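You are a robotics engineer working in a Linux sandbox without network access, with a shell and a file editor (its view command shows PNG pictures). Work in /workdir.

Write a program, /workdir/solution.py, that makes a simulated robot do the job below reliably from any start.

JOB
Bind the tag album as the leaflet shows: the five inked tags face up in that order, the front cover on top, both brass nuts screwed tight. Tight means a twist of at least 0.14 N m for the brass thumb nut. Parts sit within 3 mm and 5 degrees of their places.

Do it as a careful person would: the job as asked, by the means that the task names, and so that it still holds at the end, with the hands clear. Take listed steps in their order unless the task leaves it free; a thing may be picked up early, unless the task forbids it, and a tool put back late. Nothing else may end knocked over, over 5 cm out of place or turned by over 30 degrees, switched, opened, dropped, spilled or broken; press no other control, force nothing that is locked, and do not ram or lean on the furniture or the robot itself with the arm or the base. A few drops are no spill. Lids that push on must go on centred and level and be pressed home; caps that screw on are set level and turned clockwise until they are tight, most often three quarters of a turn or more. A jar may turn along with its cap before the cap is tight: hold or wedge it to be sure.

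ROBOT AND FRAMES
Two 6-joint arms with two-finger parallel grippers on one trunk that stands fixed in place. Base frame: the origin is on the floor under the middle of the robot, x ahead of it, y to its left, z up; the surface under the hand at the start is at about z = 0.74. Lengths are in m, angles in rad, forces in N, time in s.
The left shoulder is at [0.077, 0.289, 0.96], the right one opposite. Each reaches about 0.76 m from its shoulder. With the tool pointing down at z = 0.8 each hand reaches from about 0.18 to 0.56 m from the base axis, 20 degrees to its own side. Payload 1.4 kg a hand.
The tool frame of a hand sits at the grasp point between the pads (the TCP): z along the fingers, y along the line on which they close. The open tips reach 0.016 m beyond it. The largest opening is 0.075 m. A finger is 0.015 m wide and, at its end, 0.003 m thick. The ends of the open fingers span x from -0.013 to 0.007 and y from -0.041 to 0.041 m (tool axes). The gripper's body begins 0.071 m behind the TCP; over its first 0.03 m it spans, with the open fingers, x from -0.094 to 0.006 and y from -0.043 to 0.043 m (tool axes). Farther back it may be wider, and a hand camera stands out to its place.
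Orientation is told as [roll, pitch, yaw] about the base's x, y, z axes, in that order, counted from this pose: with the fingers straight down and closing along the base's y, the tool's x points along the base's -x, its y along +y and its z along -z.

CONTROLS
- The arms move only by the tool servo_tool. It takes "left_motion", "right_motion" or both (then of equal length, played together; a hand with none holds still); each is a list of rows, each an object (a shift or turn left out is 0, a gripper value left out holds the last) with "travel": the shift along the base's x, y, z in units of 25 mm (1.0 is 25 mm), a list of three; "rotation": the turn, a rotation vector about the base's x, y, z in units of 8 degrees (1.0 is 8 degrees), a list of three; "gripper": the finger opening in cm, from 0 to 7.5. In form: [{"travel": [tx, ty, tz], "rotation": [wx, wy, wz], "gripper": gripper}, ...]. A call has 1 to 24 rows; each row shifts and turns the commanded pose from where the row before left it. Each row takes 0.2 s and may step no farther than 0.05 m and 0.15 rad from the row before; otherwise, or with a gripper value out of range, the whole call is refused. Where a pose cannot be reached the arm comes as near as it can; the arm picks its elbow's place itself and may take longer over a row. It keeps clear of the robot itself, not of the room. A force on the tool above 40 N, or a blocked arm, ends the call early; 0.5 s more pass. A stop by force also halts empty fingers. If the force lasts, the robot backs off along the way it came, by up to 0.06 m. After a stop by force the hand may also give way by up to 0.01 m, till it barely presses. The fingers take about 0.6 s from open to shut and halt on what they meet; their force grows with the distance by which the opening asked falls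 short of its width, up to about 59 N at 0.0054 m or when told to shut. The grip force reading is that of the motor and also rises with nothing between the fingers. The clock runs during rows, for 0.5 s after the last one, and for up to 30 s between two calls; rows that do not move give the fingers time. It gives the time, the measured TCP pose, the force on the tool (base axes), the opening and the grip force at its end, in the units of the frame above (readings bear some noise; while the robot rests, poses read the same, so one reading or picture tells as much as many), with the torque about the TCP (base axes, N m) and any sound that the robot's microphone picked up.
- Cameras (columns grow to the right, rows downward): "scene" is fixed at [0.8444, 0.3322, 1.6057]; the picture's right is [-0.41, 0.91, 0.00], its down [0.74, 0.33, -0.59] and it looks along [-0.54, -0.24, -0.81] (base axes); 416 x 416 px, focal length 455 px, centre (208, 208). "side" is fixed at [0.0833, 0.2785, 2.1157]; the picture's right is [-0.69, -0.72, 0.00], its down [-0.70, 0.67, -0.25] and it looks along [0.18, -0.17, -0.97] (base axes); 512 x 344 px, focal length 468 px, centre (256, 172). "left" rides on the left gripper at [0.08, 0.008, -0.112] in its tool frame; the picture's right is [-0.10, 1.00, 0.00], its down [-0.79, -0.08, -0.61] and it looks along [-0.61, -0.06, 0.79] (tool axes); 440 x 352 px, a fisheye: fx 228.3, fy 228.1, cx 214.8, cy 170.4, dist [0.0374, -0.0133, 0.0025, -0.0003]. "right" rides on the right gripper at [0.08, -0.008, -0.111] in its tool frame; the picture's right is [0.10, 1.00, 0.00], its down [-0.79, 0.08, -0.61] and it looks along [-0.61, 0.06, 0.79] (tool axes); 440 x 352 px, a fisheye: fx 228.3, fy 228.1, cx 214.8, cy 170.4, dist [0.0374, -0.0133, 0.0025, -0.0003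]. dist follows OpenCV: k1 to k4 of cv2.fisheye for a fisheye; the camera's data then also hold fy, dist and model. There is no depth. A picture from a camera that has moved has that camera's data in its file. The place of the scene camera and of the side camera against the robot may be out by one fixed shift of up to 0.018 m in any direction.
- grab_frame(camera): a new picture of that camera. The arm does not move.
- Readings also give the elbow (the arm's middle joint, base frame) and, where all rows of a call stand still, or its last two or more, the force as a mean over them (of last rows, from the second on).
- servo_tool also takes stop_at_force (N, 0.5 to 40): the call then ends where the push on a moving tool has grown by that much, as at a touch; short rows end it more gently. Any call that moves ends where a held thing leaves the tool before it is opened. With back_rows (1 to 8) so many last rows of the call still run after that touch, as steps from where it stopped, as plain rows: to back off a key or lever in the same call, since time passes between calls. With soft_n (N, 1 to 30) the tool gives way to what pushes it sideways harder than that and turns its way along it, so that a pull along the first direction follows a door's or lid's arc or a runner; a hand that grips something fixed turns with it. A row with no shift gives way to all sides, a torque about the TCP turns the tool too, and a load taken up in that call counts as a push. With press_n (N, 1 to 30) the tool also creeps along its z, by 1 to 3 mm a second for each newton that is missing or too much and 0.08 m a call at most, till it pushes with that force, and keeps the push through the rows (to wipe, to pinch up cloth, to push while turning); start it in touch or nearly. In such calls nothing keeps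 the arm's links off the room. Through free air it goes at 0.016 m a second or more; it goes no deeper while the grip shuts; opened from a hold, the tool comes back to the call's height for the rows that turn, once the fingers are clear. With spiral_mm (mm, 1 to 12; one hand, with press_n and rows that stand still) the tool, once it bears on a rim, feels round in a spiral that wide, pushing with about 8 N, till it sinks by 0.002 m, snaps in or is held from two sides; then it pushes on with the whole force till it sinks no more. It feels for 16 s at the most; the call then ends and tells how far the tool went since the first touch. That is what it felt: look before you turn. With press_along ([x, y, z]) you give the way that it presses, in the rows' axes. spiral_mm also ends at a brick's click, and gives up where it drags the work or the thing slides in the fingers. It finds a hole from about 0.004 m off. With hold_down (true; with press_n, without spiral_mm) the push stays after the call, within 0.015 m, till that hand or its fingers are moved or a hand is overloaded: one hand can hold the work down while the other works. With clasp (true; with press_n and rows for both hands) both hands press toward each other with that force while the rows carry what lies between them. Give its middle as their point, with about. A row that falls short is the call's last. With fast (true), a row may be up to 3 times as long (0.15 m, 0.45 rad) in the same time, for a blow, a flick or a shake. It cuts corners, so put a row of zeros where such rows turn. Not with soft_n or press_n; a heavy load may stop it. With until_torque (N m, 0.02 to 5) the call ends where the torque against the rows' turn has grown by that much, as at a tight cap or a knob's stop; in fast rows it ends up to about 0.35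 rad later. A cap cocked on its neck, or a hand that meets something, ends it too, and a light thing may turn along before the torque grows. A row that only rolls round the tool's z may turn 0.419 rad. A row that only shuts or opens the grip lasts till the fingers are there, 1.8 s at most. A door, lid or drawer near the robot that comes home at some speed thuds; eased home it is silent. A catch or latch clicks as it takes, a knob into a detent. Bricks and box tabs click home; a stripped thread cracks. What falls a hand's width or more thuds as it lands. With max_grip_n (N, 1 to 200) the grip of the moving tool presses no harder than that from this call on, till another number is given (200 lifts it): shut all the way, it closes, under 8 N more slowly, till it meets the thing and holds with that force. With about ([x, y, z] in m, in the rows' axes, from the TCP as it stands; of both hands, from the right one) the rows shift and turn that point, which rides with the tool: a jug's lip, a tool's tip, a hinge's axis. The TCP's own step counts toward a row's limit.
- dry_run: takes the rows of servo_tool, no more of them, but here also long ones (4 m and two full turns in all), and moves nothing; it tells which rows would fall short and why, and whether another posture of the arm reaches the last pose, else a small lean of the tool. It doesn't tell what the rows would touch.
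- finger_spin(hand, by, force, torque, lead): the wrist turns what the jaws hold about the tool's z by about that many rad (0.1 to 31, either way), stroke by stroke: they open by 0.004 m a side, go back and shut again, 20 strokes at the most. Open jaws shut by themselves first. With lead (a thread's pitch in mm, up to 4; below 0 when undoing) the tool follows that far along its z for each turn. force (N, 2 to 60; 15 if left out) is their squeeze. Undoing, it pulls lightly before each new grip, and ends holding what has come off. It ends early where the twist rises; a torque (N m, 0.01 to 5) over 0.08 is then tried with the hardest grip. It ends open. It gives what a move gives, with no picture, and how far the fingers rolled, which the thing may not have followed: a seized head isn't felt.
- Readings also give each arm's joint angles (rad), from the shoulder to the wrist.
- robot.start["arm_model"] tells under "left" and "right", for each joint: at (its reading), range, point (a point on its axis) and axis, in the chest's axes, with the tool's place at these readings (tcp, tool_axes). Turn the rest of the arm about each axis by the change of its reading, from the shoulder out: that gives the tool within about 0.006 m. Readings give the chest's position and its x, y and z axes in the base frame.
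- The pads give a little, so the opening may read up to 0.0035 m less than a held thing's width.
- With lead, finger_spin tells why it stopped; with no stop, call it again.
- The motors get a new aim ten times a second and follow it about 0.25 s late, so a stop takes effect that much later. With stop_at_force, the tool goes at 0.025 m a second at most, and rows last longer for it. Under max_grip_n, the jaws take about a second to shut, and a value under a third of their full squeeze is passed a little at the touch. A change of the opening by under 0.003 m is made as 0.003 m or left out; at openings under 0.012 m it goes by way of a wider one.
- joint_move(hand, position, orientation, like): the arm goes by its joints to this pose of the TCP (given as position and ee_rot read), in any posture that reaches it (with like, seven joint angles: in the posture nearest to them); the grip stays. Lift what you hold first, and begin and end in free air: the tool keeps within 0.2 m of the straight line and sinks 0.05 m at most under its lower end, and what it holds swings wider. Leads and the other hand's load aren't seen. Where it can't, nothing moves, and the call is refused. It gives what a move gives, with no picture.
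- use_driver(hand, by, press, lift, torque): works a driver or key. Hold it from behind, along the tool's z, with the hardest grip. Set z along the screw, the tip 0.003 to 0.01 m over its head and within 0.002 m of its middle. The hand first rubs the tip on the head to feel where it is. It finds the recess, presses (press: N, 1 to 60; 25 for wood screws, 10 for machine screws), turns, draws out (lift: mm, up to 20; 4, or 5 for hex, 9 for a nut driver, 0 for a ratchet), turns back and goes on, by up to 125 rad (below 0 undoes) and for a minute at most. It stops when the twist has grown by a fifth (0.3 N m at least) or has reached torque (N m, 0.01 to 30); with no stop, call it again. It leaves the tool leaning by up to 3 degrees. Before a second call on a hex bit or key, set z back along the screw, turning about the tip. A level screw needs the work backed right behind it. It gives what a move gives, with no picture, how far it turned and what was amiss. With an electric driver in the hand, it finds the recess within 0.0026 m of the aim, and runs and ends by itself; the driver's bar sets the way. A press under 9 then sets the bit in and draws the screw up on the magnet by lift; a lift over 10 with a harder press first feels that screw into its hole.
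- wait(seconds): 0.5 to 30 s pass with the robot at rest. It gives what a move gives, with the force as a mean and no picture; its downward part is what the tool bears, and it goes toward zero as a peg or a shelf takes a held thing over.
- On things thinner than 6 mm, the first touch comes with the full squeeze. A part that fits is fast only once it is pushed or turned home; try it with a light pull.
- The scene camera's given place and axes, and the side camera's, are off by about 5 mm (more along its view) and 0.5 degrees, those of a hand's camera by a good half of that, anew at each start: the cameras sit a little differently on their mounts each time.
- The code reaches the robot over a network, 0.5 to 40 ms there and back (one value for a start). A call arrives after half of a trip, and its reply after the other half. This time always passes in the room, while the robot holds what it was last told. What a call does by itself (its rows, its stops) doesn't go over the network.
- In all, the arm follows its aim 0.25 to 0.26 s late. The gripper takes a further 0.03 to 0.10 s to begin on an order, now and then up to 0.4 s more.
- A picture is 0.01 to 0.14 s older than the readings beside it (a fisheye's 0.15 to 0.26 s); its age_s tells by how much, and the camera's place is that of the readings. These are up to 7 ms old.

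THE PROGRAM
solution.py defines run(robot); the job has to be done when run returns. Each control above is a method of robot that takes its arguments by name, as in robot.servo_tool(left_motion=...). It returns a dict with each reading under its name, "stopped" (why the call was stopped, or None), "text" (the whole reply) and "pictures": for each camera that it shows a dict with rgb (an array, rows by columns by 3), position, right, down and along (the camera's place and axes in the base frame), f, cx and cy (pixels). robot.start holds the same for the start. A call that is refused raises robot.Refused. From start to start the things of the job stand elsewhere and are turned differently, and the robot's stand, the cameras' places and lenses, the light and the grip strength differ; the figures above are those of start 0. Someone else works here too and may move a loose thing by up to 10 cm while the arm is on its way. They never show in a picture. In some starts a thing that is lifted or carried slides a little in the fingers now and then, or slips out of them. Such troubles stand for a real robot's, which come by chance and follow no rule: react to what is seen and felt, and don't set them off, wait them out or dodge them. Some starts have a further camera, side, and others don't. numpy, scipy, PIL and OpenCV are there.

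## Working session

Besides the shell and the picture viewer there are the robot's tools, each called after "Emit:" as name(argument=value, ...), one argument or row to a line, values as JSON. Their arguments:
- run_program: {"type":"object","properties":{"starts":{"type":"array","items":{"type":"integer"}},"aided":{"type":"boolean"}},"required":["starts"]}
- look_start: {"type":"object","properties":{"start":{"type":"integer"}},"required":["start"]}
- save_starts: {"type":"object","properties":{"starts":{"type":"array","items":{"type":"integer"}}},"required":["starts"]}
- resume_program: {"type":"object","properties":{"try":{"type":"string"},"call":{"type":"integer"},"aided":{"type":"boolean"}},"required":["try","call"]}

Start 0 reads:
time_s: 0.0
left_position: [0.316, 0.1131, 0.954]
left_ee_rot: [-0.007, -0.017, -0.014]
left_wrist_force: [-0.1, 0.0, 0.5]
left_moment: [0.01, 0.0, 0.0]
left_width: 0.075
left_gripper_force: 0.0
left_joint angles: [0.559, 0.298, 0.0, 1.58, 1.244, 1.573, 0.545]
left_elbow: [0.143, 0.248, 1.2121]
right_position: [0.2692, -0.4535, 0.9921]
right_ee_rot: [0.014, 0.016, -0.014]
right_wrist_force: [-0.7, 0.2, -0.2]
right_moment: [0.02, 0.02, 0.0]
right_width: 0.075
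right_gripper_force: 0.1
right_joint angles: [-0.548, 0.112, 0.0, 1.663, 1.388, 1.567, -0.534]
right_elbow: [0.1021, -0.326, 1.2219]
chest position: [0.0, -0.0002, 0.96]
chest axes: [[1.0, 0.0, 0.0], [0.0, 1.0, 0.0], [0.0, 0.0, 1.0]]
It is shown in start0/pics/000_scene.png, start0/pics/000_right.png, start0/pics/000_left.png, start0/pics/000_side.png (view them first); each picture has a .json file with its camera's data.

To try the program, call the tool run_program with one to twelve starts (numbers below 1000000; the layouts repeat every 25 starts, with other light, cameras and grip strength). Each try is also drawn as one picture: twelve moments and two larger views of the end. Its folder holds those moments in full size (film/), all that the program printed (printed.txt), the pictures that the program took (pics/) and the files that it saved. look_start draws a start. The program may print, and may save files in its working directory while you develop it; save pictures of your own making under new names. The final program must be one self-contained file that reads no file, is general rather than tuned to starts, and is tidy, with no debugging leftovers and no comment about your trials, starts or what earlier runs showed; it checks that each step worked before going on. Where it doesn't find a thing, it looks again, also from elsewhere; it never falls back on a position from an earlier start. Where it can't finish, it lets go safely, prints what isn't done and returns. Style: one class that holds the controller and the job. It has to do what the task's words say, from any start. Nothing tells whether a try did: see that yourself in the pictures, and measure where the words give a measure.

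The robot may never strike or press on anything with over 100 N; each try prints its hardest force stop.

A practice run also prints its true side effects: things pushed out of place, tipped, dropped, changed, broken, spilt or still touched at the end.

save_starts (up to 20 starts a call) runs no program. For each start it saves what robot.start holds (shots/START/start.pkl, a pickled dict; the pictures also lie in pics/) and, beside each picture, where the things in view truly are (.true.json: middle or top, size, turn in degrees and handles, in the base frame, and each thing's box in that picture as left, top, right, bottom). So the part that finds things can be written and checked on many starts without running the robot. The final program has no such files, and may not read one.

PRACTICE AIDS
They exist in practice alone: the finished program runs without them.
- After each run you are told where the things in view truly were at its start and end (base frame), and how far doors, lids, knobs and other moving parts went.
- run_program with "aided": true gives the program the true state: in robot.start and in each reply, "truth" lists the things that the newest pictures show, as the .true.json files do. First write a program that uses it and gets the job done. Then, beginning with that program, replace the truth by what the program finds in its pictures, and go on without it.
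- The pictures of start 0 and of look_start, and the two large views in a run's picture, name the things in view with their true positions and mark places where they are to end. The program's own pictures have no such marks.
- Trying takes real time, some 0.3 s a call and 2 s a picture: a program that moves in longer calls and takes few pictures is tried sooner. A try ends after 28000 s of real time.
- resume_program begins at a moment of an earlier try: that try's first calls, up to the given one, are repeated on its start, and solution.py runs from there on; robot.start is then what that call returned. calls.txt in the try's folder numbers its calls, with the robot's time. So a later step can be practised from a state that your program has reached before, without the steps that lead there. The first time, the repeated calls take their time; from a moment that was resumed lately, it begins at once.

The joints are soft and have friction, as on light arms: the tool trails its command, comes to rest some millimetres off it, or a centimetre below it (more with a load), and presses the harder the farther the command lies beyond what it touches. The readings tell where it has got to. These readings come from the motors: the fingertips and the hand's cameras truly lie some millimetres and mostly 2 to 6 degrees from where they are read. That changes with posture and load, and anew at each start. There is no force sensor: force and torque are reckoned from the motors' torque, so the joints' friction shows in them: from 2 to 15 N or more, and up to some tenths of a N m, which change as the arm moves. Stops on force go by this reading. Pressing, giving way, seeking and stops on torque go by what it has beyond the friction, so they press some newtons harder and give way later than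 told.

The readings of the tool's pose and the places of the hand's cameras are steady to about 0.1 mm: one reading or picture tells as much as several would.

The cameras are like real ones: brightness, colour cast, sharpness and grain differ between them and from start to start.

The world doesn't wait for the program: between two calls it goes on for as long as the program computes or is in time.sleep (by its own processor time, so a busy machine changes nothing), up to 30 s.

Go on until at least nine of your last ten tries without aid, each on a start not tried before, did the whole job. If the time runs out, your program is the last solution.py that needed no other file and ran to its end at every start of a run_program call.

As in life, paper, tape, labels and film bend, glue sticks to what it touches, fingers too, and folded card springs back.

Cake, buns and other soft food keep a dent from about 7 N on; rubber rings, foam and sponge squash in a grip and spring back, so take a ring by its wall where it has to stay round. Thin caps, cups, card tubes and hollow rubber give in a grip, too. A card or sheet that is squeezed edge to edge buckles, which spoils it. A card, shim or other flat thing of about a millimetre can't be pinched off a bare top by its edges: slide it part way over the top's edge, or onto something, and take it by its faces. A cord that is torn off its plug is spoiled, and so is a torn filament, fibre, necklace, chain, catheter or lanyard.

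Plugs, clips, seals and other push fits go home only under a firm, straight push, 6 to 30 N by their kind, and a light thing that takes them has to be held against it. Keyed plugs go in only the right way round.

```bash
cd /workdir; ls -laR . | head -60; cat start0/pics/*.json; nproc; free -g; python3 -c "import cv2, scipy, numpy; print(cv2.__version__, scipy.__version__, numpy.__version__)"
```

```text
.:
total 16
drwxr-xr-x  4 agent agent 4096 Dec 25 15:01 .
drwxr-xr-x 22 root  root  4096 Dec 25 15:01 ..
drwxr-xr-x  2 agent agent 4096 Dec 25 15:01 pics
drwxr-xr-x  3 agent agent 4096 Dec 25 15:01 start0

./pics:
total 8
drwxr-xr-x 2 agent agent 4096 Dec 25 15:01 .
drwxr-xr-x 4 agent agent 4096 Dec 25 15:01 ..

./start0:
total 12
drwxr-xr-x 3 agent agent 4096 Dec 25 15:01 .
drwxr-xr-x 4 agent agent 4096 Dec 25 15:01 ..
drwxr-xr-x 2 agent agent 4096 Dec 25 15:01 pics

./start0/pics:
total 1008
drwxr-xr-x 2 agent agent   4096 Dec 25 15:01 .
drwxr-xr-x 3 agent agent   4096 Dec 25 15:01 ..
-rw-r--r-- 1 agent agent    276 Jan  1  1970 000_left.json
-rw-r--r-- 1 agent agent 238397 Jan  1  1970 000_left.png
-rw-r--r-- 1 agent agent    276 Jan  1  1970 000_right.json
-rw-r--r-- 1 agent agent 204541 Jan  1  1970 000_right.png
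-rw-r--r-- 1 agent agent    195 Jan  1  1970 000_scene.json
-rw-r--r-- 1 agent agent 268378 Jan  1  1970 000_scene.png
-rw-r--r-- 1 agent agent    198 Jan  1  1970 000_side.json
-rw-r--r-- 1 agent agent 288527 Jan  1  1970 000_side.png
{"position": [0.2347, 0.1232, 1.0637], "right": [0.1106, 0.9939, -0.0046], "down": [0.7751, -0.0834, 0.6263], "along": [0.622, -0.0729, -0.7796], "f": 228.3, "cx": 214.8, "cy": 170.4, "fy": 228.1, "dist": [0.0374, -0.0133, 0.0025, -0.0003], "model": "fisheye", "age_s": 0.219}{"position": [0.1905, -0.4625, 1.1041], "right": [-0.0839, 0.9963, 0.0173], "down": [0.7977, 0.0567, 0.6004], "along": [0.5972, 0.0641, -0.7995], "f": 228.3, "cx": 214.8, "cy": 170.4, "fy": 228.1, "dist": [0.0374, -0.0133, 0.0025, -0.0003], "model": "fisheye", "age_s": 0.195}{"position": [0.8444, 0.3322, 1.6057], "right": [-0.411, 0.9116, 0.0], "down": [0.738, 0.3327, -0.587], "along": [-0.5352, -0.2413, -0.8096], "f": 454.6, "cx": 208.0, "cy": 208.0, "age_s": 0.068}{"position": [0.0833, 0.2785, 2.1157], "right": [-0.6919, -0.722, 0.0], "down": [-0.6998, 0.6707, -0.2459], "along": [0.1776, -0.1702, -0.9693], "f": 467.5, "cx": 256.0, "cy": 172.0, "age_s": 0.071}2
               total        used        free      shared  buff/cache   available
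Mem:               3           0           3           0           0           3
Swap:              0           0           0
4.12.0 1.16.1 2.3.5
```

View /workdir/start0/pics/000_scene.png

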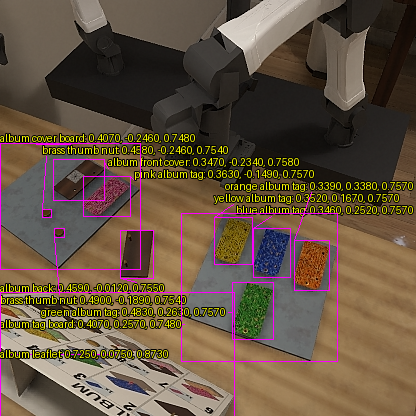

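View /workdir/start0/pics/000_right.png

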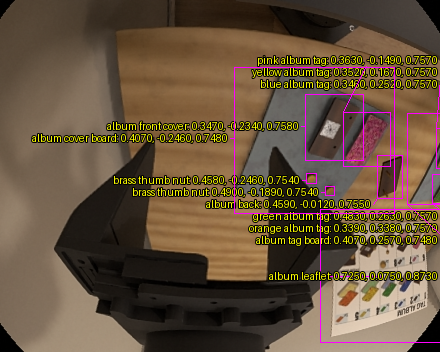

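View /workdir/start0/pics/000_left.png

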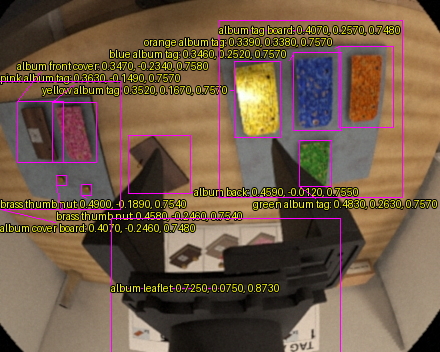

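View /workdir/start0/pics/000_side.png

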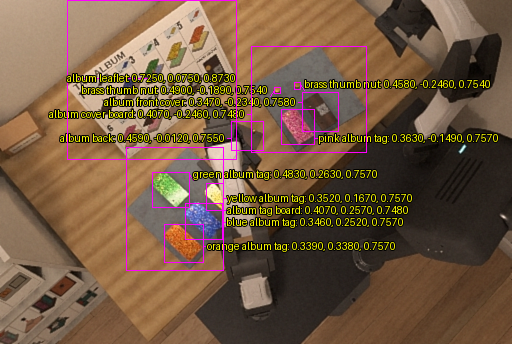

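Emit:
save_starts(
  starts=[0,1,2,3,4,5,6,7,8,9,10,11,12,13,14,15,16,17,18,19],
)

```text
shots/0: start.pkl, pics/000_scene.true.json, pics/000_right.true.json, pics/000_left.true.json, pics/000_side.true.json
shots/1: start.pkl, pics/000_scene.true.json, pics/000_right.true.json, pics/000_left.true.json, pics/000_side.true.json
shots/2: start.pkl, pics/000_scene.true.json, pics/000_right.true.json, pics/000_left.true.json, pics/000_side.true.json
shots/3: start.pkl, pics/000_scene.true.json, pics/000_right.true.json, pics/000_left.true.json, pics/000_side.true.json
shots/4: start.pkl, pics/000_scene.true.json, pics/000_right.true.json, pics/000_left.true.json, pics/000_side.true.json
shots/5: start.pkl, pics/000_scene.true.json, pics/000_right.true.json, pics/000_left.true.json, pics/000_side.true.json
shots/6: start.pkl, pics/000_scene.true.json, pics/000_right.true.json, pics/000_left.true.json, pics/000_side.true.json
shots/7: start.pkl, pics/000_scene.true.json, pics/000_right.true.json, pics/000_left.true.json, pics/000_side.true.json
shots/8: start.pkl, pics/000_scene.true.json, pics/000_right.true.json, pics/000_left.true.json, pics/000_side.true.json
shots/9: start.pkl, pics/000_scene.true.json, pics/000_right.true.json, pics/000_left.true.json, pics/000_side.true.json
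shots/10: start.pkl, pics/000_scene.true.json, pics/000_right.true.json, pics/000_left.true.json, pics/000_side.true.json
shots/11: start.pkl, pics/000_scene.true.json, pics/000_right.true.json, pics/000_left.true.json, pics/000_side.true.json
shots/12: start.pkl, pics/000_scene.true.json, pics/000_right.true.json, pics/000_left.true.json, pics/000_side.true.json
shots/13: start.pkl, pics/000_scene.true.json, pics/000_right.true.json, pics/000_left.true.json, pics/000_side.true.json
shots/14: start.pkl, pics/000_scene.true.json, pics/000_right.true.json, pics/000_left.true.json, pics/000_side.true.json
shots/15: start.pkl, pics/000_scene.true.json, pics/000_right.true.json, pics/000_left.true.json, pics/000_side.true.json
shots/16: start.pkl, pics/000_scene.true.json, pics/000_right.true.json, pics/000_left.true.json, pics/000_side.true.json
shots/17: start.pkl, pics/000_scene.true.json, pics/000_right.true.json, pics/000_left.true.json, pics/000_side.true.json
shots/18: start.pkl, pics/000_scene.true.json, pics/000_right.true.json, pics/000_left.true.json, pics/000_side.true.json
shots/19: start.pkl, pics/000_scene.true.json, pics/000_right.true.json, pics/000_left.true.json, pics/000_side.true.json
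```

Emit:
save_starts(
  starts=[20,21,22,23,24],
)

```text
shots/20: start.pkl, pics/000_scene.true.json, pics/000_right.true.json, pics/000_left.true.json, pics/000_side.true.json
shots/21: start.pkl, pics/000_scene.true.json, pics/000_right.true.json, pics/000_left.true.json, pics/000_side.true.json
shots/22: start.pkl, pics/000_scene.true.json, pics/000_right.true.json, pics/000_left.true.json, pics/000_side.true.json
shots/23: start.pkl, pics/000_scene.true.json, pics/000_right.true.json, pics/000_left.true.json, pics/000_side.true.json
shots/24: start.pkl, pics/000_scene.true.json, pics/000_right.true.json, pics/000_left.true.json, pics/000_side.true.json
```

```bash
cd /workdir; ls shots/0 shots/0/pics; cat shots/0/pics/000_scene.true.json; echo; python3 -c "
import pickle
d=pickle.load(open('shots/0/start.pkl','rb'))
for k,v in d.items():
    if k=='pictures':
        for c,p in v.items(): print(c,{a:(b if a!='rgb' else b.shape) for a,b in p.items()})
    else: print(k,':',v)
"
```

```text
shots/0:
pics
start.pkl

shots/0/pics:
000_left.json
000_left.png
000_left.true.json
000_right.json
000_right.png
000_right.true.json
000_scene.json
000_scene.png
000_scene.true.json
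000_side.json
000_side.png
000_side.true.json
{"time_s": 0.0, "things": [{"name": "album back", "centre": [0.459, -0.012, 0.755], "size": [0.058, 0.114, 0.031], "yaw": 113.0, "tilt": 0, "foot_top_z": [0.74, 0.771], "box": [120, 230, 153, 278]}, {"name": "blue album tag", "centre": [0.346, 0.252, 0.757], "size": [0.054, 0.108, 0.002], "yaw": -86.0, "tilt": 0, "foot_top_z": [0.756, 0.758], "box": [253, 228, 290, 277]}, {"name": "green album tag", "centre": [0.483, 0.263, 0.757], "size": [0.054, 0.108, 0.002], "yaw": -86.0, "tilt": 0, "foot_top_z": [0.756, 0.758], "box": [232, 282, 273, 339]}, {"name": "yellow album tag", "centre": [0.352, 0.167, 0.757], "size": [0.054, 0.108, 0.002], "yaw": -86.0, "tilt": 0, "foot_top_z": [0.756, 0.758], "box": [214, 217, 252, 264]}, {"name": "orange album tag", "centre": [0.339, 0.338, 0.757], "size": [0.054, 0.108, 0.002], "yaw": -86.0, "tilt": 0, "foot_top_z": [0.756, 0.758], "box": [294, 240, 329, 290]}, {"name": "pink album tag", "centre": [0.363, -0.149, 0.757], "size": [0.054, 0.108, 0.002], "yaw": -101.0, "tilt": 0, "foot_top_z": [0.756, 0.758], "box": [83, 176, 130, 216]}, {"name": "album front cover", "centre": [0.347, -0.234, 0.758], "size": [0.058, 0.114, 0.005], "yaw": -101.0, "tilt": 0, "foot_top_z": [0.756, 0.761], "box": [53, 159, 104, 200]}, {"name": "brass thumb nut", "centre": [0.49, -0.189, 0.754], "size": [0.02, 0.02, 0.012], "yaw": 150.0, "tilt": 0, "foot_top_z": [0.748, 0.76], "box": [54, 228, 64, 237]}, {"name": "brass thumb nut", "centre": [0.458, -0.246, 0.754], "size": [0.02, 0.02, 0.012], "yaw": 79.0, "tilt": 0, "foot_top_z": [0.748, 0.76], "box": [42, 209, 51, 217]}, {"name": "album tag board", "centre": [0.407, 0.257, 0.748], "size": [0.26, 0.26, 0.016], "yaw": -86.0, "tilt": 0, "foot_top_z": [0.74, 0.756], "box":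 [181, 213, 337, 361]}, {"name": "album cover board", "centre": [0.407, -0.246, 0.748], "size": [0.26, 0.26, 0.016], "yaw": -101.0, "tilt": 0, "foot_top_z": [0.74, 0.756], "box": [0, 143, 140, 269]}, {"name": "album leaflet", "centre": [0.725, 0.075, 0.873], "size": [0.42, 0.193, 0.265], "yaw": -94.0, "tilt": 0, "foot_top_z": [0.74, 1.005], "box": [0, 292, 234, 416]}]}
stopped : None
text : time_s: 0.0
left_position: [0.316, 0.1131, 0.954]
left_ee_rot: [-0.007, -0.017, -0.014]
left_wrist_force: [-0.1, 0.0, 0.5]
left_moment: [0.01, 0.0, 0.0]
left_width: 0.075
left_gripper_force: 0.0
left_joint angles: [0.559, 0.298, 0.0, 1.58, 1.244, 1.573, 0.545]
left_elbow: [0.143, 0.248, 1.2121]
right_position: [0.2692, -0.4535, 0.9921]
right_ee_rot: [0.014, 0.016, -0.014]
right_wrist_force: [-0.7, 0.2, -0.2]
right_moment: [0.02, 0.02, 0.0]
right_width: 0.075
right_gripper_force: 0.1
right_joint angles: [-0.548, 0.112, 0.0, 1.663, 1.388, 1.567, -0.534]
right_elbow: [0.1021, -0.326, 1.2219]
chest position: [0.0, -0.0002, 0.96]
chest axes: [[1.0, 0.0, 0.0], [0.0, 1.0, 0.0], [0.0, 0.0, 1.0]]
time_s : 0.0
left_position : [0.316, 0.1131, 0.954]
left_ee_rot : [-0.007, -0.017, -0.014]
left_wrist_force : [-0.1, 0.0, 0.5]
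left_moment : [0.01, 0.0, 0.0]
left_width : 0.075
left_gripper_force : 0.0
left_joint angles : [0.559, 0.298, 0.0, 1.58, 1.244, 1.573, 0.545]
left_elbow : [0.143, 0.248, 1.2121]
right_position : [0.2692, -0.4535, 0.9921]
right_ee_rot : [0.014, 0.016, -0.014]
right_wrist_force : [-0.7, 0.2, -0.2]
right_moment : [0.02, 0.02, 0.0]
right_width : 0.075
right_gripper_force : 0.1
right_joint angles : [-0.548, 0.112, 0.0, 1.663, 1.388, 1.567, -0.534]
right_elbow : [0.1021, -0.326, 1.2219]
chest position : [0.0, -0.0002, 0.96]
chest axes : [[1.0, 0.0, 0.0], [0.0, 1.0, 0.0], [0.0, 0.0, 1.0]]
scene {'position': array([0.8444, 0.3322, 1.6057]), 'right': array([-0.411 ,  0.9116,  0.    ]), 'down': array([ 0.738 ,  0.3327, -0.587 ]), 'along': array([-0.5352, -0.2413, -0.8096]), 'f': 454.6, 'cx': 208.0, 'cy': 208.0, 'age_s': 0.068, 'rgb': (416, 416, 3)}
right {'position': array([ 0.1905, -0.4625,  1.1041]), 'right': array([-0.0839,  0.9963,  0.0173]), 'down': array([0.7977, 0.0567, 0.6004]), 'along': array([ 0.5972,  0.0641, -0.7995]), 'f': 228.3, 'cx': 214.8, 'cy': 170.4, 'fy': 228.1, 'dist': array([ 0.0374, -0.0133,  0.0025, -0.0003]), 'model': 'fisheye', 'age_s': 0.195, 'rgb': (352, 440, 3)}
left {'position': array([0.2347, 0.1232, 1.0637]), 'right': array([ 0.1106,  0.9939, -0.0046]), 'down': array([ 0.7751, -0.0834,  0.6263]), 'along': array([ 0.622 , -0.0729, -0.7796]), 'f': 228.3, 'cx': 214.8, 'cy': 170.4, 'fy': 228.1, 'dist': array([ 0.0374, -0.0133,  0.0025, -0.0003]), 'model': 'fisheye', 'age_s': 0.219, 'rgb': (352, 440, 3)}
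side {'position': array([0.0833, 0.2785, 2.1157]), 'right': array([-0.6919, -0.722 ,  0.    ]), 'down': array([-0.6998,  0.6707, -0.2459]), 'along': array([ 0.1776, -0.1702, -0.9693]), 'f': 467.5, 'cx': 256.0, 'cy': 172.0, 'age_s': 0.071, 'rgb': (344, 512, 3)}
arm_model : {'left': {'at': [0.55938, 0.29897, 0.0, 1.57987, 1.2439, 1.57307, 0.54524], 'range': [[-2.58309, 3.01942], [-1.53589, 2.05949], [0.0, 0.0], [0.03491, 3.05433], [-1.53589, 1.53589], [0.03491, 3.10669], [-2.05949, 2.05949]], 'point': [[0.06, 0.3, -0.0409], [0.0769, 0.2894, 0.0], [0.0769, 0.2894, 0.0], [0.1428, 0.2481, 0.2523], [0.3562, 0.1146, 0.2352], [0.3908, 0.0929, 0.162], [0.358, 0.1136, 0.1259]], 'axis': [[0.0, 0.0, -1.0], [0.5306, 0.8476, 0.0], [0.0, 0.0, 0.0], [0.5306, 0.8476, 0.0], [0.5306, 0.8476, 0.0], [0.8475, -0.5305, 0.0189], [-0.0172, 0.008, 0.9998]], 'slides': [False, False, False, False, False, False, False], 'tcp': [0.3162, 0.1131, -0.0058], 'tool_axes': [[-0.9998, 0.0139, -0.0174], [0.014, 0.9999, -0.0078], [0.0172, -0.008, -0.9998]]}, 'right': {'at': [-0.54873, 0.11153, 0.0, 1.66365, 1.38771, 1.56661, -0.53459], 'range': [[-2.58309, 3.01942], [-1.53589, 2.05949], [0.0, 0.0], [0.03491, 3.05433], [-1.53589, 1.53589], [0.03491, 3.10669], [-2.05949, 2.05949]], 'point': [[0.06, -0.3, -0.0409], [0.0771, -0.3104, 0.0], [0.0771, -0.3104, 0.0], [0.1022, -0.3257, 0.2624], [0.3172, -0.4572, 0.2714], [0.3496, -0.477, 0.1966], [0.3153, -0.4559, 0.1621]], 'axis': [[0.0, 0.0, 1.0], [0.5215, 0.8532, 0.0], [0.0, 0.0, 0.0], [0.5215, 0.8532, 0.0], [0.5215, 0.8532, 0.0], [-0.853, 0.5214, 0.0213], [-0.016, 0.0147, -0.9998]], 'slides': [False, False, False, False, False, False, False], 'tcp': [0.2692, -0.4534, 0.0319], 'tool_axes': [[-0.9998, 0.014, 0.0162], [0.0143, 0.9998, 0.0144], [-0.016, 0.0147, -0.9998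]]}}
```

```bash
cd /workdir; mkdir -p v; cat > mont.py <<'EOF'
import sys, cv2, numpy as np, pickle
def load(s): return pickle.load(open(f'shots/{s}/start.pkl','rb'))
def mont(ims, cols, scale=1, interp=cv2.INTER_CUBIC):
    ims=[cv2.resize(i,None,fx=scale,fy=scale,interpolation=interp) for i in ims]
    h=max(i.shape[0] for i in ims); w=max(i.shape[1] for i in ims)
    rows=(len(ims)+cols-1)//cols
    o=np.zeros((rows*h,cols*w,3),np.uint8)
    for k,i in enumerate(ims):
        o[k//cols*h:k//cols*h+i.shape[0],k%cols*w:k%cols*w+i.shape[1]]=i
    return o
def save(n,im): cv2.imwrite(n,im[...,::-1])
EOF
python3 -c "
from mont import *
d=load(0)
save('v/a.png',mont([p['rgb'] for p in d['pictures'].values()],2,2))
ims=[load(s)['pictures']['scene']['rgb'] for s in range(25)]
save('v/b.png',mont(ims[:12],4,1))
save('v/c.png',mont(ims[12:],4,1))
print([(s,list(load(s)['pictures'])) for s in range(25)])
"
```

```text
[(0, ['scene', 'right', 'left', 'side']), (1, ['scene', 'right', 'left', 'side']), (2, ['scene', 'right', 'left', 'side']), (3, ['scene', 'right', 'left', 'side']), (4, ['scene', 'right', 'left', 'side']), (5, ['scene', 'right', 'left', 'side']), (6, ['scene', 'right', 'left', 'side']), (7, ['scene', 'right', 'left', 'side']), (8, ['scene', 'right', 'left', 'side']), (9, ['scene', 'right', 'left', 'side']), (10, ['scene', 'right', 'left', 'side']), (11, ['scene', 'right', 'left', 'side']), (12, ['scene', 'right', 'left', 'side']), (13, ['scene', 'right', 'left', 'side']), (14, ['scene', 'right', 'left', 'side']), (15, ['scene', 'right', 'left', 'side']), (16, ['scene', 'right', 'left', 'side']), (17, ['scene', 'right', 'left', 'side']), (18, ['scene', 'right', 'left', 'side']), (19, ['scene', 'right', 'left', 'side']), (20, ['scene', 'right', 'left', 'side']), (21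, ['scene', 'right', 'left', 'side']), (22, ['scene', 'right', 'left', 'side']), (23, ['scene', 'right', 'left', 'side']), (24, ['scene', 'right', 'left', 'side'])]
```

View /workdir/v/a.png

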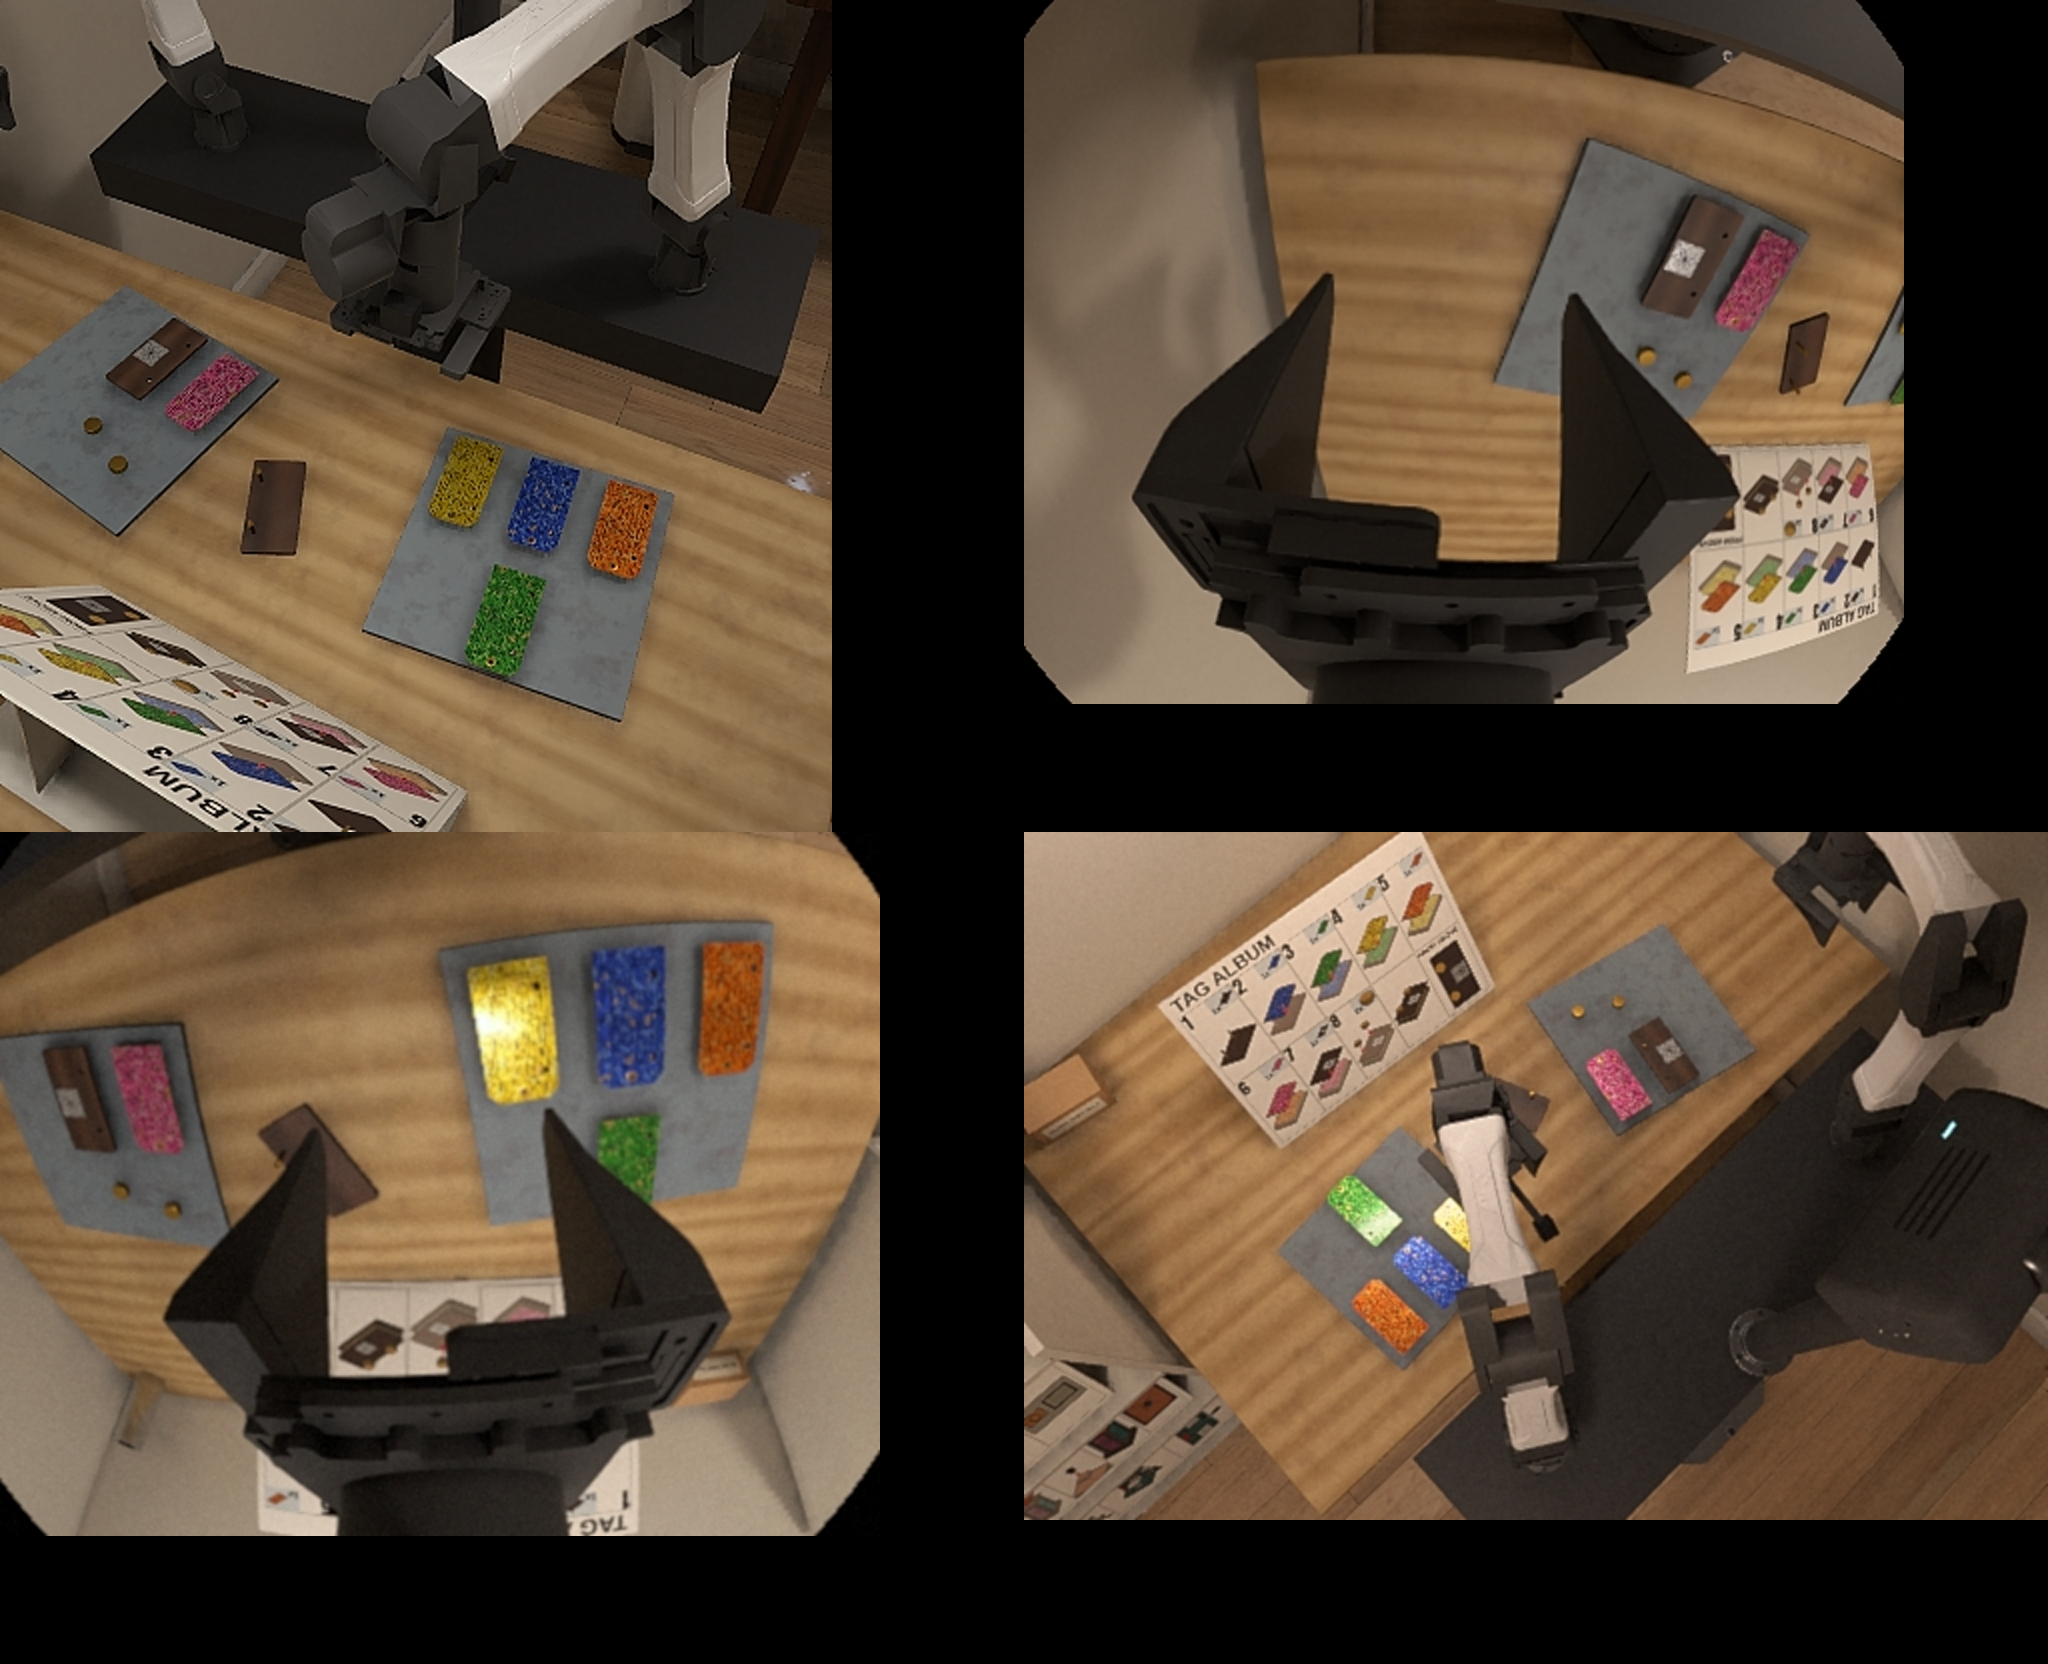

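View /workdir/v/b.png

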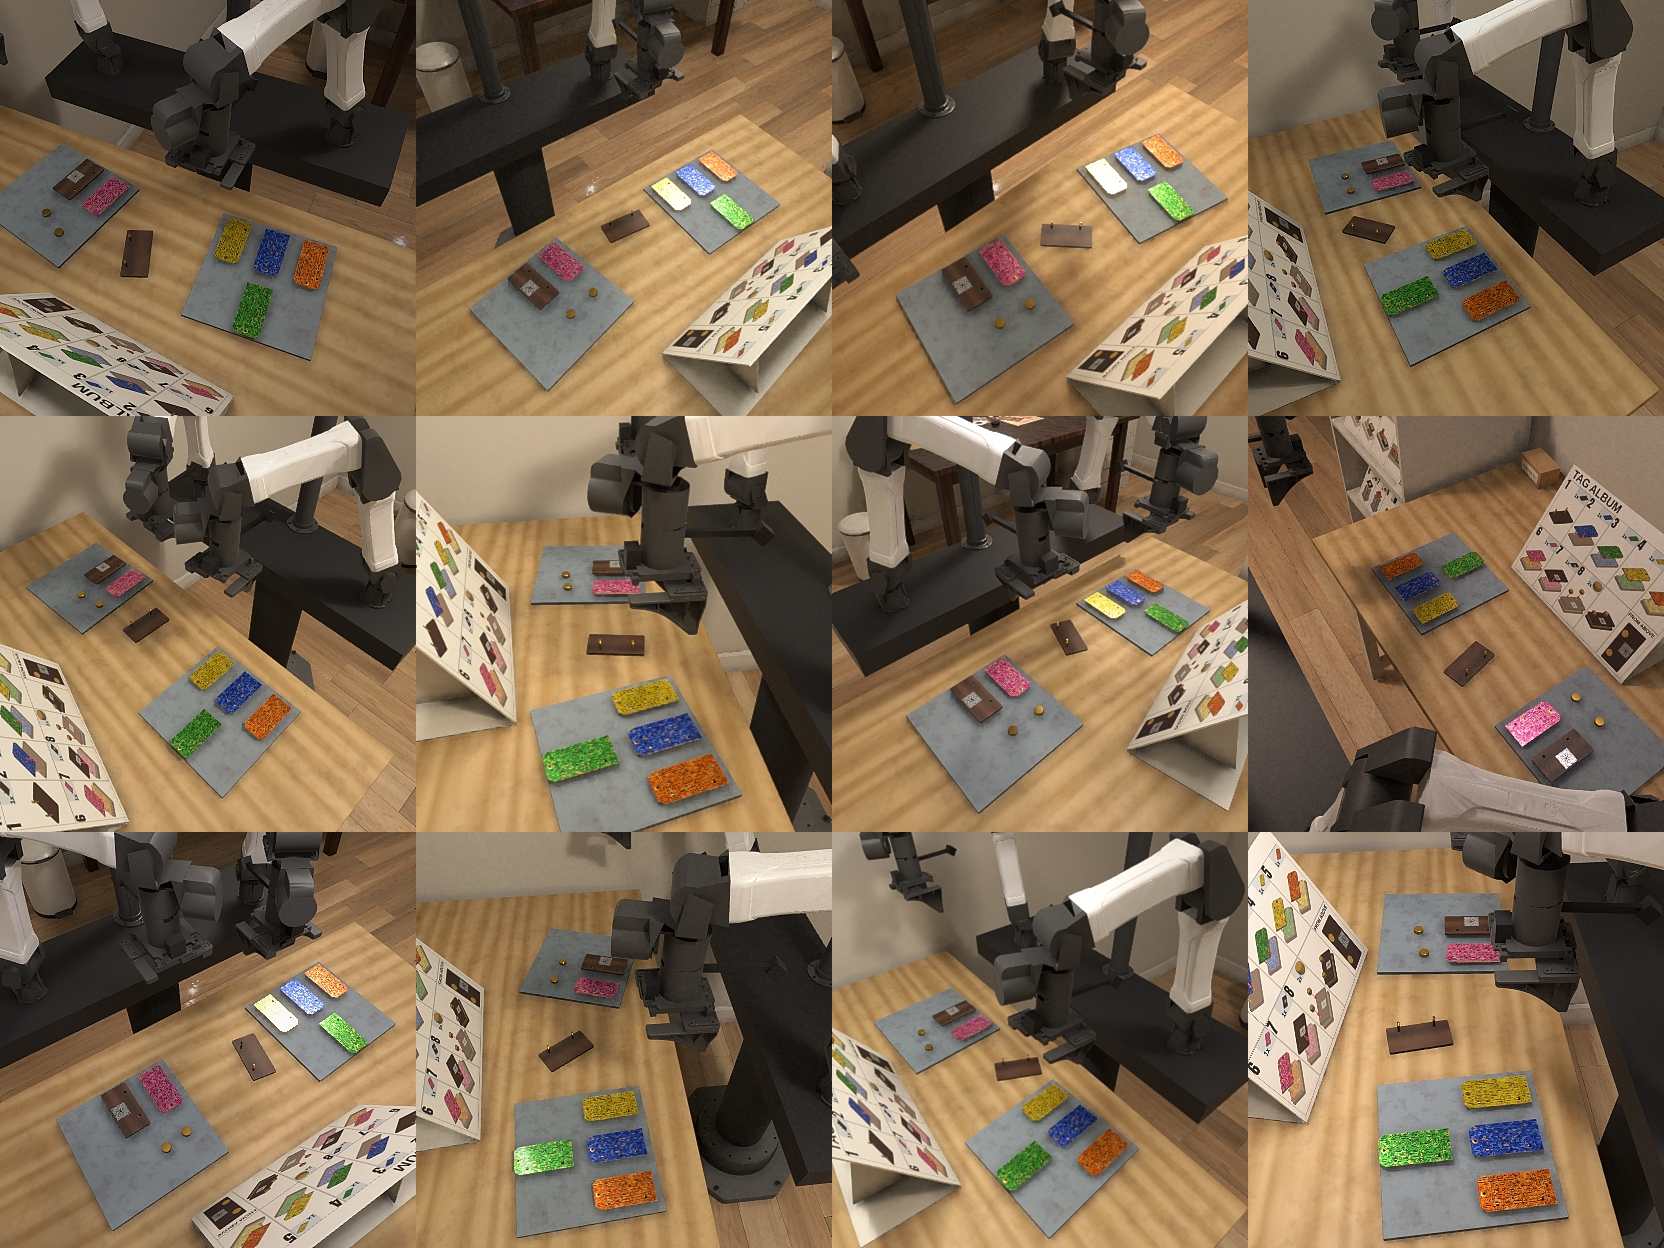

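```bash
cd /workdir; cat > tr.py <<'EOF'
import json,glob,numpy as np
def truth(s):
    T={}
    for f in glob.glob(f'shots/{s}/pics/*.true.json'):
        for t in json.load(open(f))['things']:
            n=t['name']
            if 'nut' in n:
                n='nut%.3f'%t['centre'][1]
            T[n]=t
    nuts=sorted([k for k in T if k.startswith('nut')])
    for i,k in enumerate(nuts): T['nut%d'%i]=T.pop(k)
    return T
if __name__=='__main__':
    for s in range(25):
        T=truth(s)
        def f(n): t=T[n]; return '%6.3f %6.3f %5.3f %5.0f'%(*t['centre'],t['yaw'])
        print(s,'|',f('album back'),'|',f('album tag board'),'|',f('album cover board'),'|',f('album leaflet'))
    for s in range(25):
        T=truth(s); out=[]
        for n,t in sorted(T.items()):
            if 'board' in n or 'leaflet' in n or 'back' in n: continue
            b=T['album tag board'] if t['centre'][1]>0 else T['album cover board']
            a=np.radians(b['yaw']); d=np.array(t['centre'][:2])-b['centre'][:2]
            out.append('%s %4.0f %4.0f %3.0f'%(n.replace('album ','')[:5],1000*(d@[np.cos(a),np.sin(a)]),1000*(d@[-np.sin(a),np.cos(a)]),t['yaw']-b['yaw']))
        print(s,' | '.join(out))
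EOF
python3 tr.py
python3 -c "
from mont import *
for s in range(25):
    d=load(s); print(s,d['left_position'],d['right_position'],d['chest position'],d['pictures']['scene']['position'],d['pictures']['scene']['f'],d['pictures']['side']['position'],d['pictures']['side']['f'],d['pictures']['left']['f'],d['pictures']['left']['rgb'].shape, d['pictures']['side']['rgb'].shape)
ims=[load(s)['pictures']['side']['rgb'] for s in range(25)]
save('v/d.png',mont(ims[:12],3,1))
save('v/e.png',mont(ims[12:],3,1))
"
```

```text
0 |  0.459 -0.012 0.755   113 |  0.407  0.257 0.748   -86 |  0.407 -0.246 0.748  -101 |  0.725  0.075 0.873   -94
0 [0.316, 0.1131, 0.954] [0.2692, -0.4535, 0.9921] [0.0, -0.0002, 0.96] [0.8444 0.3322 1.6057] 454.6 [0.0833 0.2785 2.1157] 467.5 228.3 (352, 440, 3) (344, 512, 3)
1 [0.3248, 0.2245, 1.0037] [0.3555, -0.4788, 0.9556] [0.0001, 0.0002, 0.9599] [ 1.0007 -0.3225  1.6475] 429.7 [0.2857 0.0888 1.8094] 424.7 228.3 (352, 440, 3) (344, 512, 3)
2 [0.2912, 0.163, 1.0244] [0.2776, -0.4412, 0.9513] [-0.0001, -0.0001, 0.96] [ 0.7915 -0.4084  1.5934] 458.9 [0.1682 0.1977 1.7688] 412.0 228.3 (352, 440, 3) (344, 512, 3)
3 [0.332, 0.2203, 0.953] [0.262, -0.0687, 1.0137] [0.0, 0.0001, 0.96] [0.65   0.7039 1.4142] 390.3 [0.1719 0.3072 1.7047] 354.3 228.3 (352, 440, 3) (344, 512, 3)
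4 [0.3252, 0.0787, 0.9543] [0.3037, -0.1363, 0.954] [-0.0002, -0.0001, 0.96] [0.8047 0.4974 1.5799] 396.4 [0.3078 0.0505 1.7999] 472.6 228.3 (352, 440, 3) (344, 512, 3)
5 [0.3089, 0.1237, 0.9536] [0.2758, -0.1868, 1.0172] [0.0001, -0.0001, 0.96] [0.4742 0.6706 1.361 ] 472.5 [ 0.1699 -0.2484  1.7071] 385.9 228.3 (352, 440, 3) (344, 512, 3)
6 [0.342, 0.2036, 0.98] [0.3102, -0.1152, 0.9537] [0.0, 0.0001, 0.9601] [ 0.801  -0.4908  1.4346] 379.1 [ 0.0519 -0.362   2.0358] 458.9 228.3 (352, 440, 3) (344, 512, 3)
7 [0.2733, 0.4515, 0.9914] [0.3115, -0.5444, 0.9552] [-0.0, -0.0, 0.96] [ 0.1452 -0.547   1.6845] 487.4 [0.1154 0.2282 2.1639] 472.6 228.3 (352, 440, 3) (344, 512, 3)
8 [0.3082, 0.1351, 0.9766] [0.2613, -0.079, 1.005] [0.0001, -0.0001, 0.9601] [ 0.7742 -0.2953  1.5652] 412.5 [0.1958 0.8567 1.0714] 460.7 228.3 (352, 440, 3) (344, 512, 3)
9 [0.3191, 0.2347, 1.0013] [0.351, -0.4848, 0.953] [0.0, 0.0001, 0.96] [0.4807 0.6564 1.5363] 428.4 [ 0.2366 -0.2516  1.782 ] 369.0 228.3 (352, 440, 3) (344, 512, 3)
10 [0.3364, 0.212, 0.953] [0.2776, -0.4435, 0.9959] [0.0, -0.0, 0.96] [0.6918 0.5919 1.4622] 379.3 [0.1475 0.0109 1.7966] 451.5 228.3 (352, 440, 3) (344, 512, 3)
11 [0.2695, 0.0378, 0.9853] [0.3035, -0.2539, 0.9865] [-0.0, 0.0002, 0.9599] [0.4566 0.5708 1.5142] 561.3 [0.033  1.2533 1.8109] 472.6 228.3 (352, 440, 3) (344, 512, 3)
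12 [0.2584, 0.0829, 1.0078] [0.3479, -0.1898, 0.9545] [0.0, 0.0001, 0.96] [ 0.8227 -0.213   1.5562] 436.7 [0.0484 0.5916 1.3593] 409.1 228.3 (352, 440, 3) (344, 512, 3)
13 [0.3153, 0.1116, 0.9747] [0.3385, -0.2034, 0.9547] [-0.0, -0.0001, 0.9602] [ 0.9047 -0.3625  1.5718] 414.0 [ 0.1717 -0.3248  2.0664] 472.6 228.3 (352, 440, 3) (344, 512, 3)
14 [0.2284, 0.4969, 1.0112] [0.2902, -0.4201, 0.9533] [-0.0001, 0.0, 0.9598] [0.0861 1.2523 2.0614] 571.5 [0.2473 0.2232 1.8387] 472.6 228.3 (352, 440, 3) (344, 512, 3)
15 [0.2961, 0.1548, 0.9873] [0.3338, -0.5171, 0.9573] [0.0, -0.0002, 0.9599] [0.7472 0.5376 1.5557] 422.2 [ 0.1762 -0.1401  1.8249] 399.9 228.3 (352, 440, 3) (344, 512, 3)
16 [0.3611, 0.1709, 0.9549] [0.3507, -0.1847, 0.9531] [-0.0001, 0.0001, 0.9598] [ 0.7819 -0.1891  1.5671] 436.1 [-0.2307 -0.4387  1.8458] 472.6 228.3 (352, 440, 3) (344, 512, 3)
17 [0.3099, 0.1151, 0.9544] [0.3106, -0.1204, 0.9543] [-0.0001, -0.0001, 0.96] [ 0.7171 -0.3791  1.5954] 420.9 [-0.1071  0.7441  1.0589] 472.6 228.3 (352, 440, 3) (344, 512, 3)
18 [0.3564, 0.1759, 0.9543] [0.346, -0.1899, 0.9544] [-0.0, -0.0002, 0.96] [0.2005 0.6518 1.4878] 504.1 [ 0.6729 -0.0618  1.7248] 400.5 228.3 (352, 440, 3) (344, 512, 3)
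19 [0.3199, 0.1102, 0.9538] [0.341, -0.1984, 0.9549] [-0.0002, 0.0001, 0.96] [0.7977 0.3169 1.5715] 419.5 [-0.0442  0.6324  1.3166] 467.7 228.3 (352, 440, 3) (344, 512, 3)
20 [0.3049, 0.2566, 0.9527] [0.2703, -0.0099, 0.9773] [-0.0001, -0.0001, 0.96] [ 0.7556 -0.2502  1.4963] 372.5 [0.0086 0.7702 1.3279] 410.0 228.3 (352, 440, 3) (344, 512, 3)
21 [0.3323, 0.219, 0.9535] [0.3227, -0.0885, 0.9548] [-0.0002, 0.0, 0.9601] [0.619  1.0912 1.5745] 571.5 [0.0354 0.7075 1.3786] 453.5 228.3 (352, 440, 3) (344, 512, 3)
22 [0.3088, 0.12, 1.0059] [0.2725, -0.4509, 1.0078] [-0.0, -0.0003, 0.96] [ 0.8897 -0.3948  1.5779] 421.3 [0.1544 0.7648 1.1679] 409.1 228.3 (352, 440, 3) (344, 512, 3)
23 [0.3107, 0.12, 0.9543] [0.2967, -0.1533, 1.0146] [-0.0001, -0.0, 0.96] [ 0.7534 -0.3036  1.5866] 393.5 [0.0145 0.3951 2.026 ] 472.6 228.3 (352, 440, 3) (344, 512, 3)
24 [0.2716, 0.5773, 0.9546] [0.2906, -0.4166, 0.9765] [0.0001, 0.0001, 0.96] [0.6843 0.7227 1.5936] 405.5 [ 0.199  -0.1014  1.8285] 278.4 228.3 (352, 440, 3) (344, 512, 3)Traceback (most recent call last):
  File "/workdir/tr.py", line 17, in <module>
    print(s,'|',f('album back'),'|',f('album tag board'),'|',f('album cover board'),'|',f('album leaflet'))
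                                                                                        ~^^^^^^^^^^^^^^^^^
  File "/workdir/tr.py", line 16, in f
    def f(n): t=T[n]; return '%6.3f %6.3f %5.3f %5.0f'%(*t['centre'],t['yaw'])
                ~^^^
KeyError: 'album leaflet'
```

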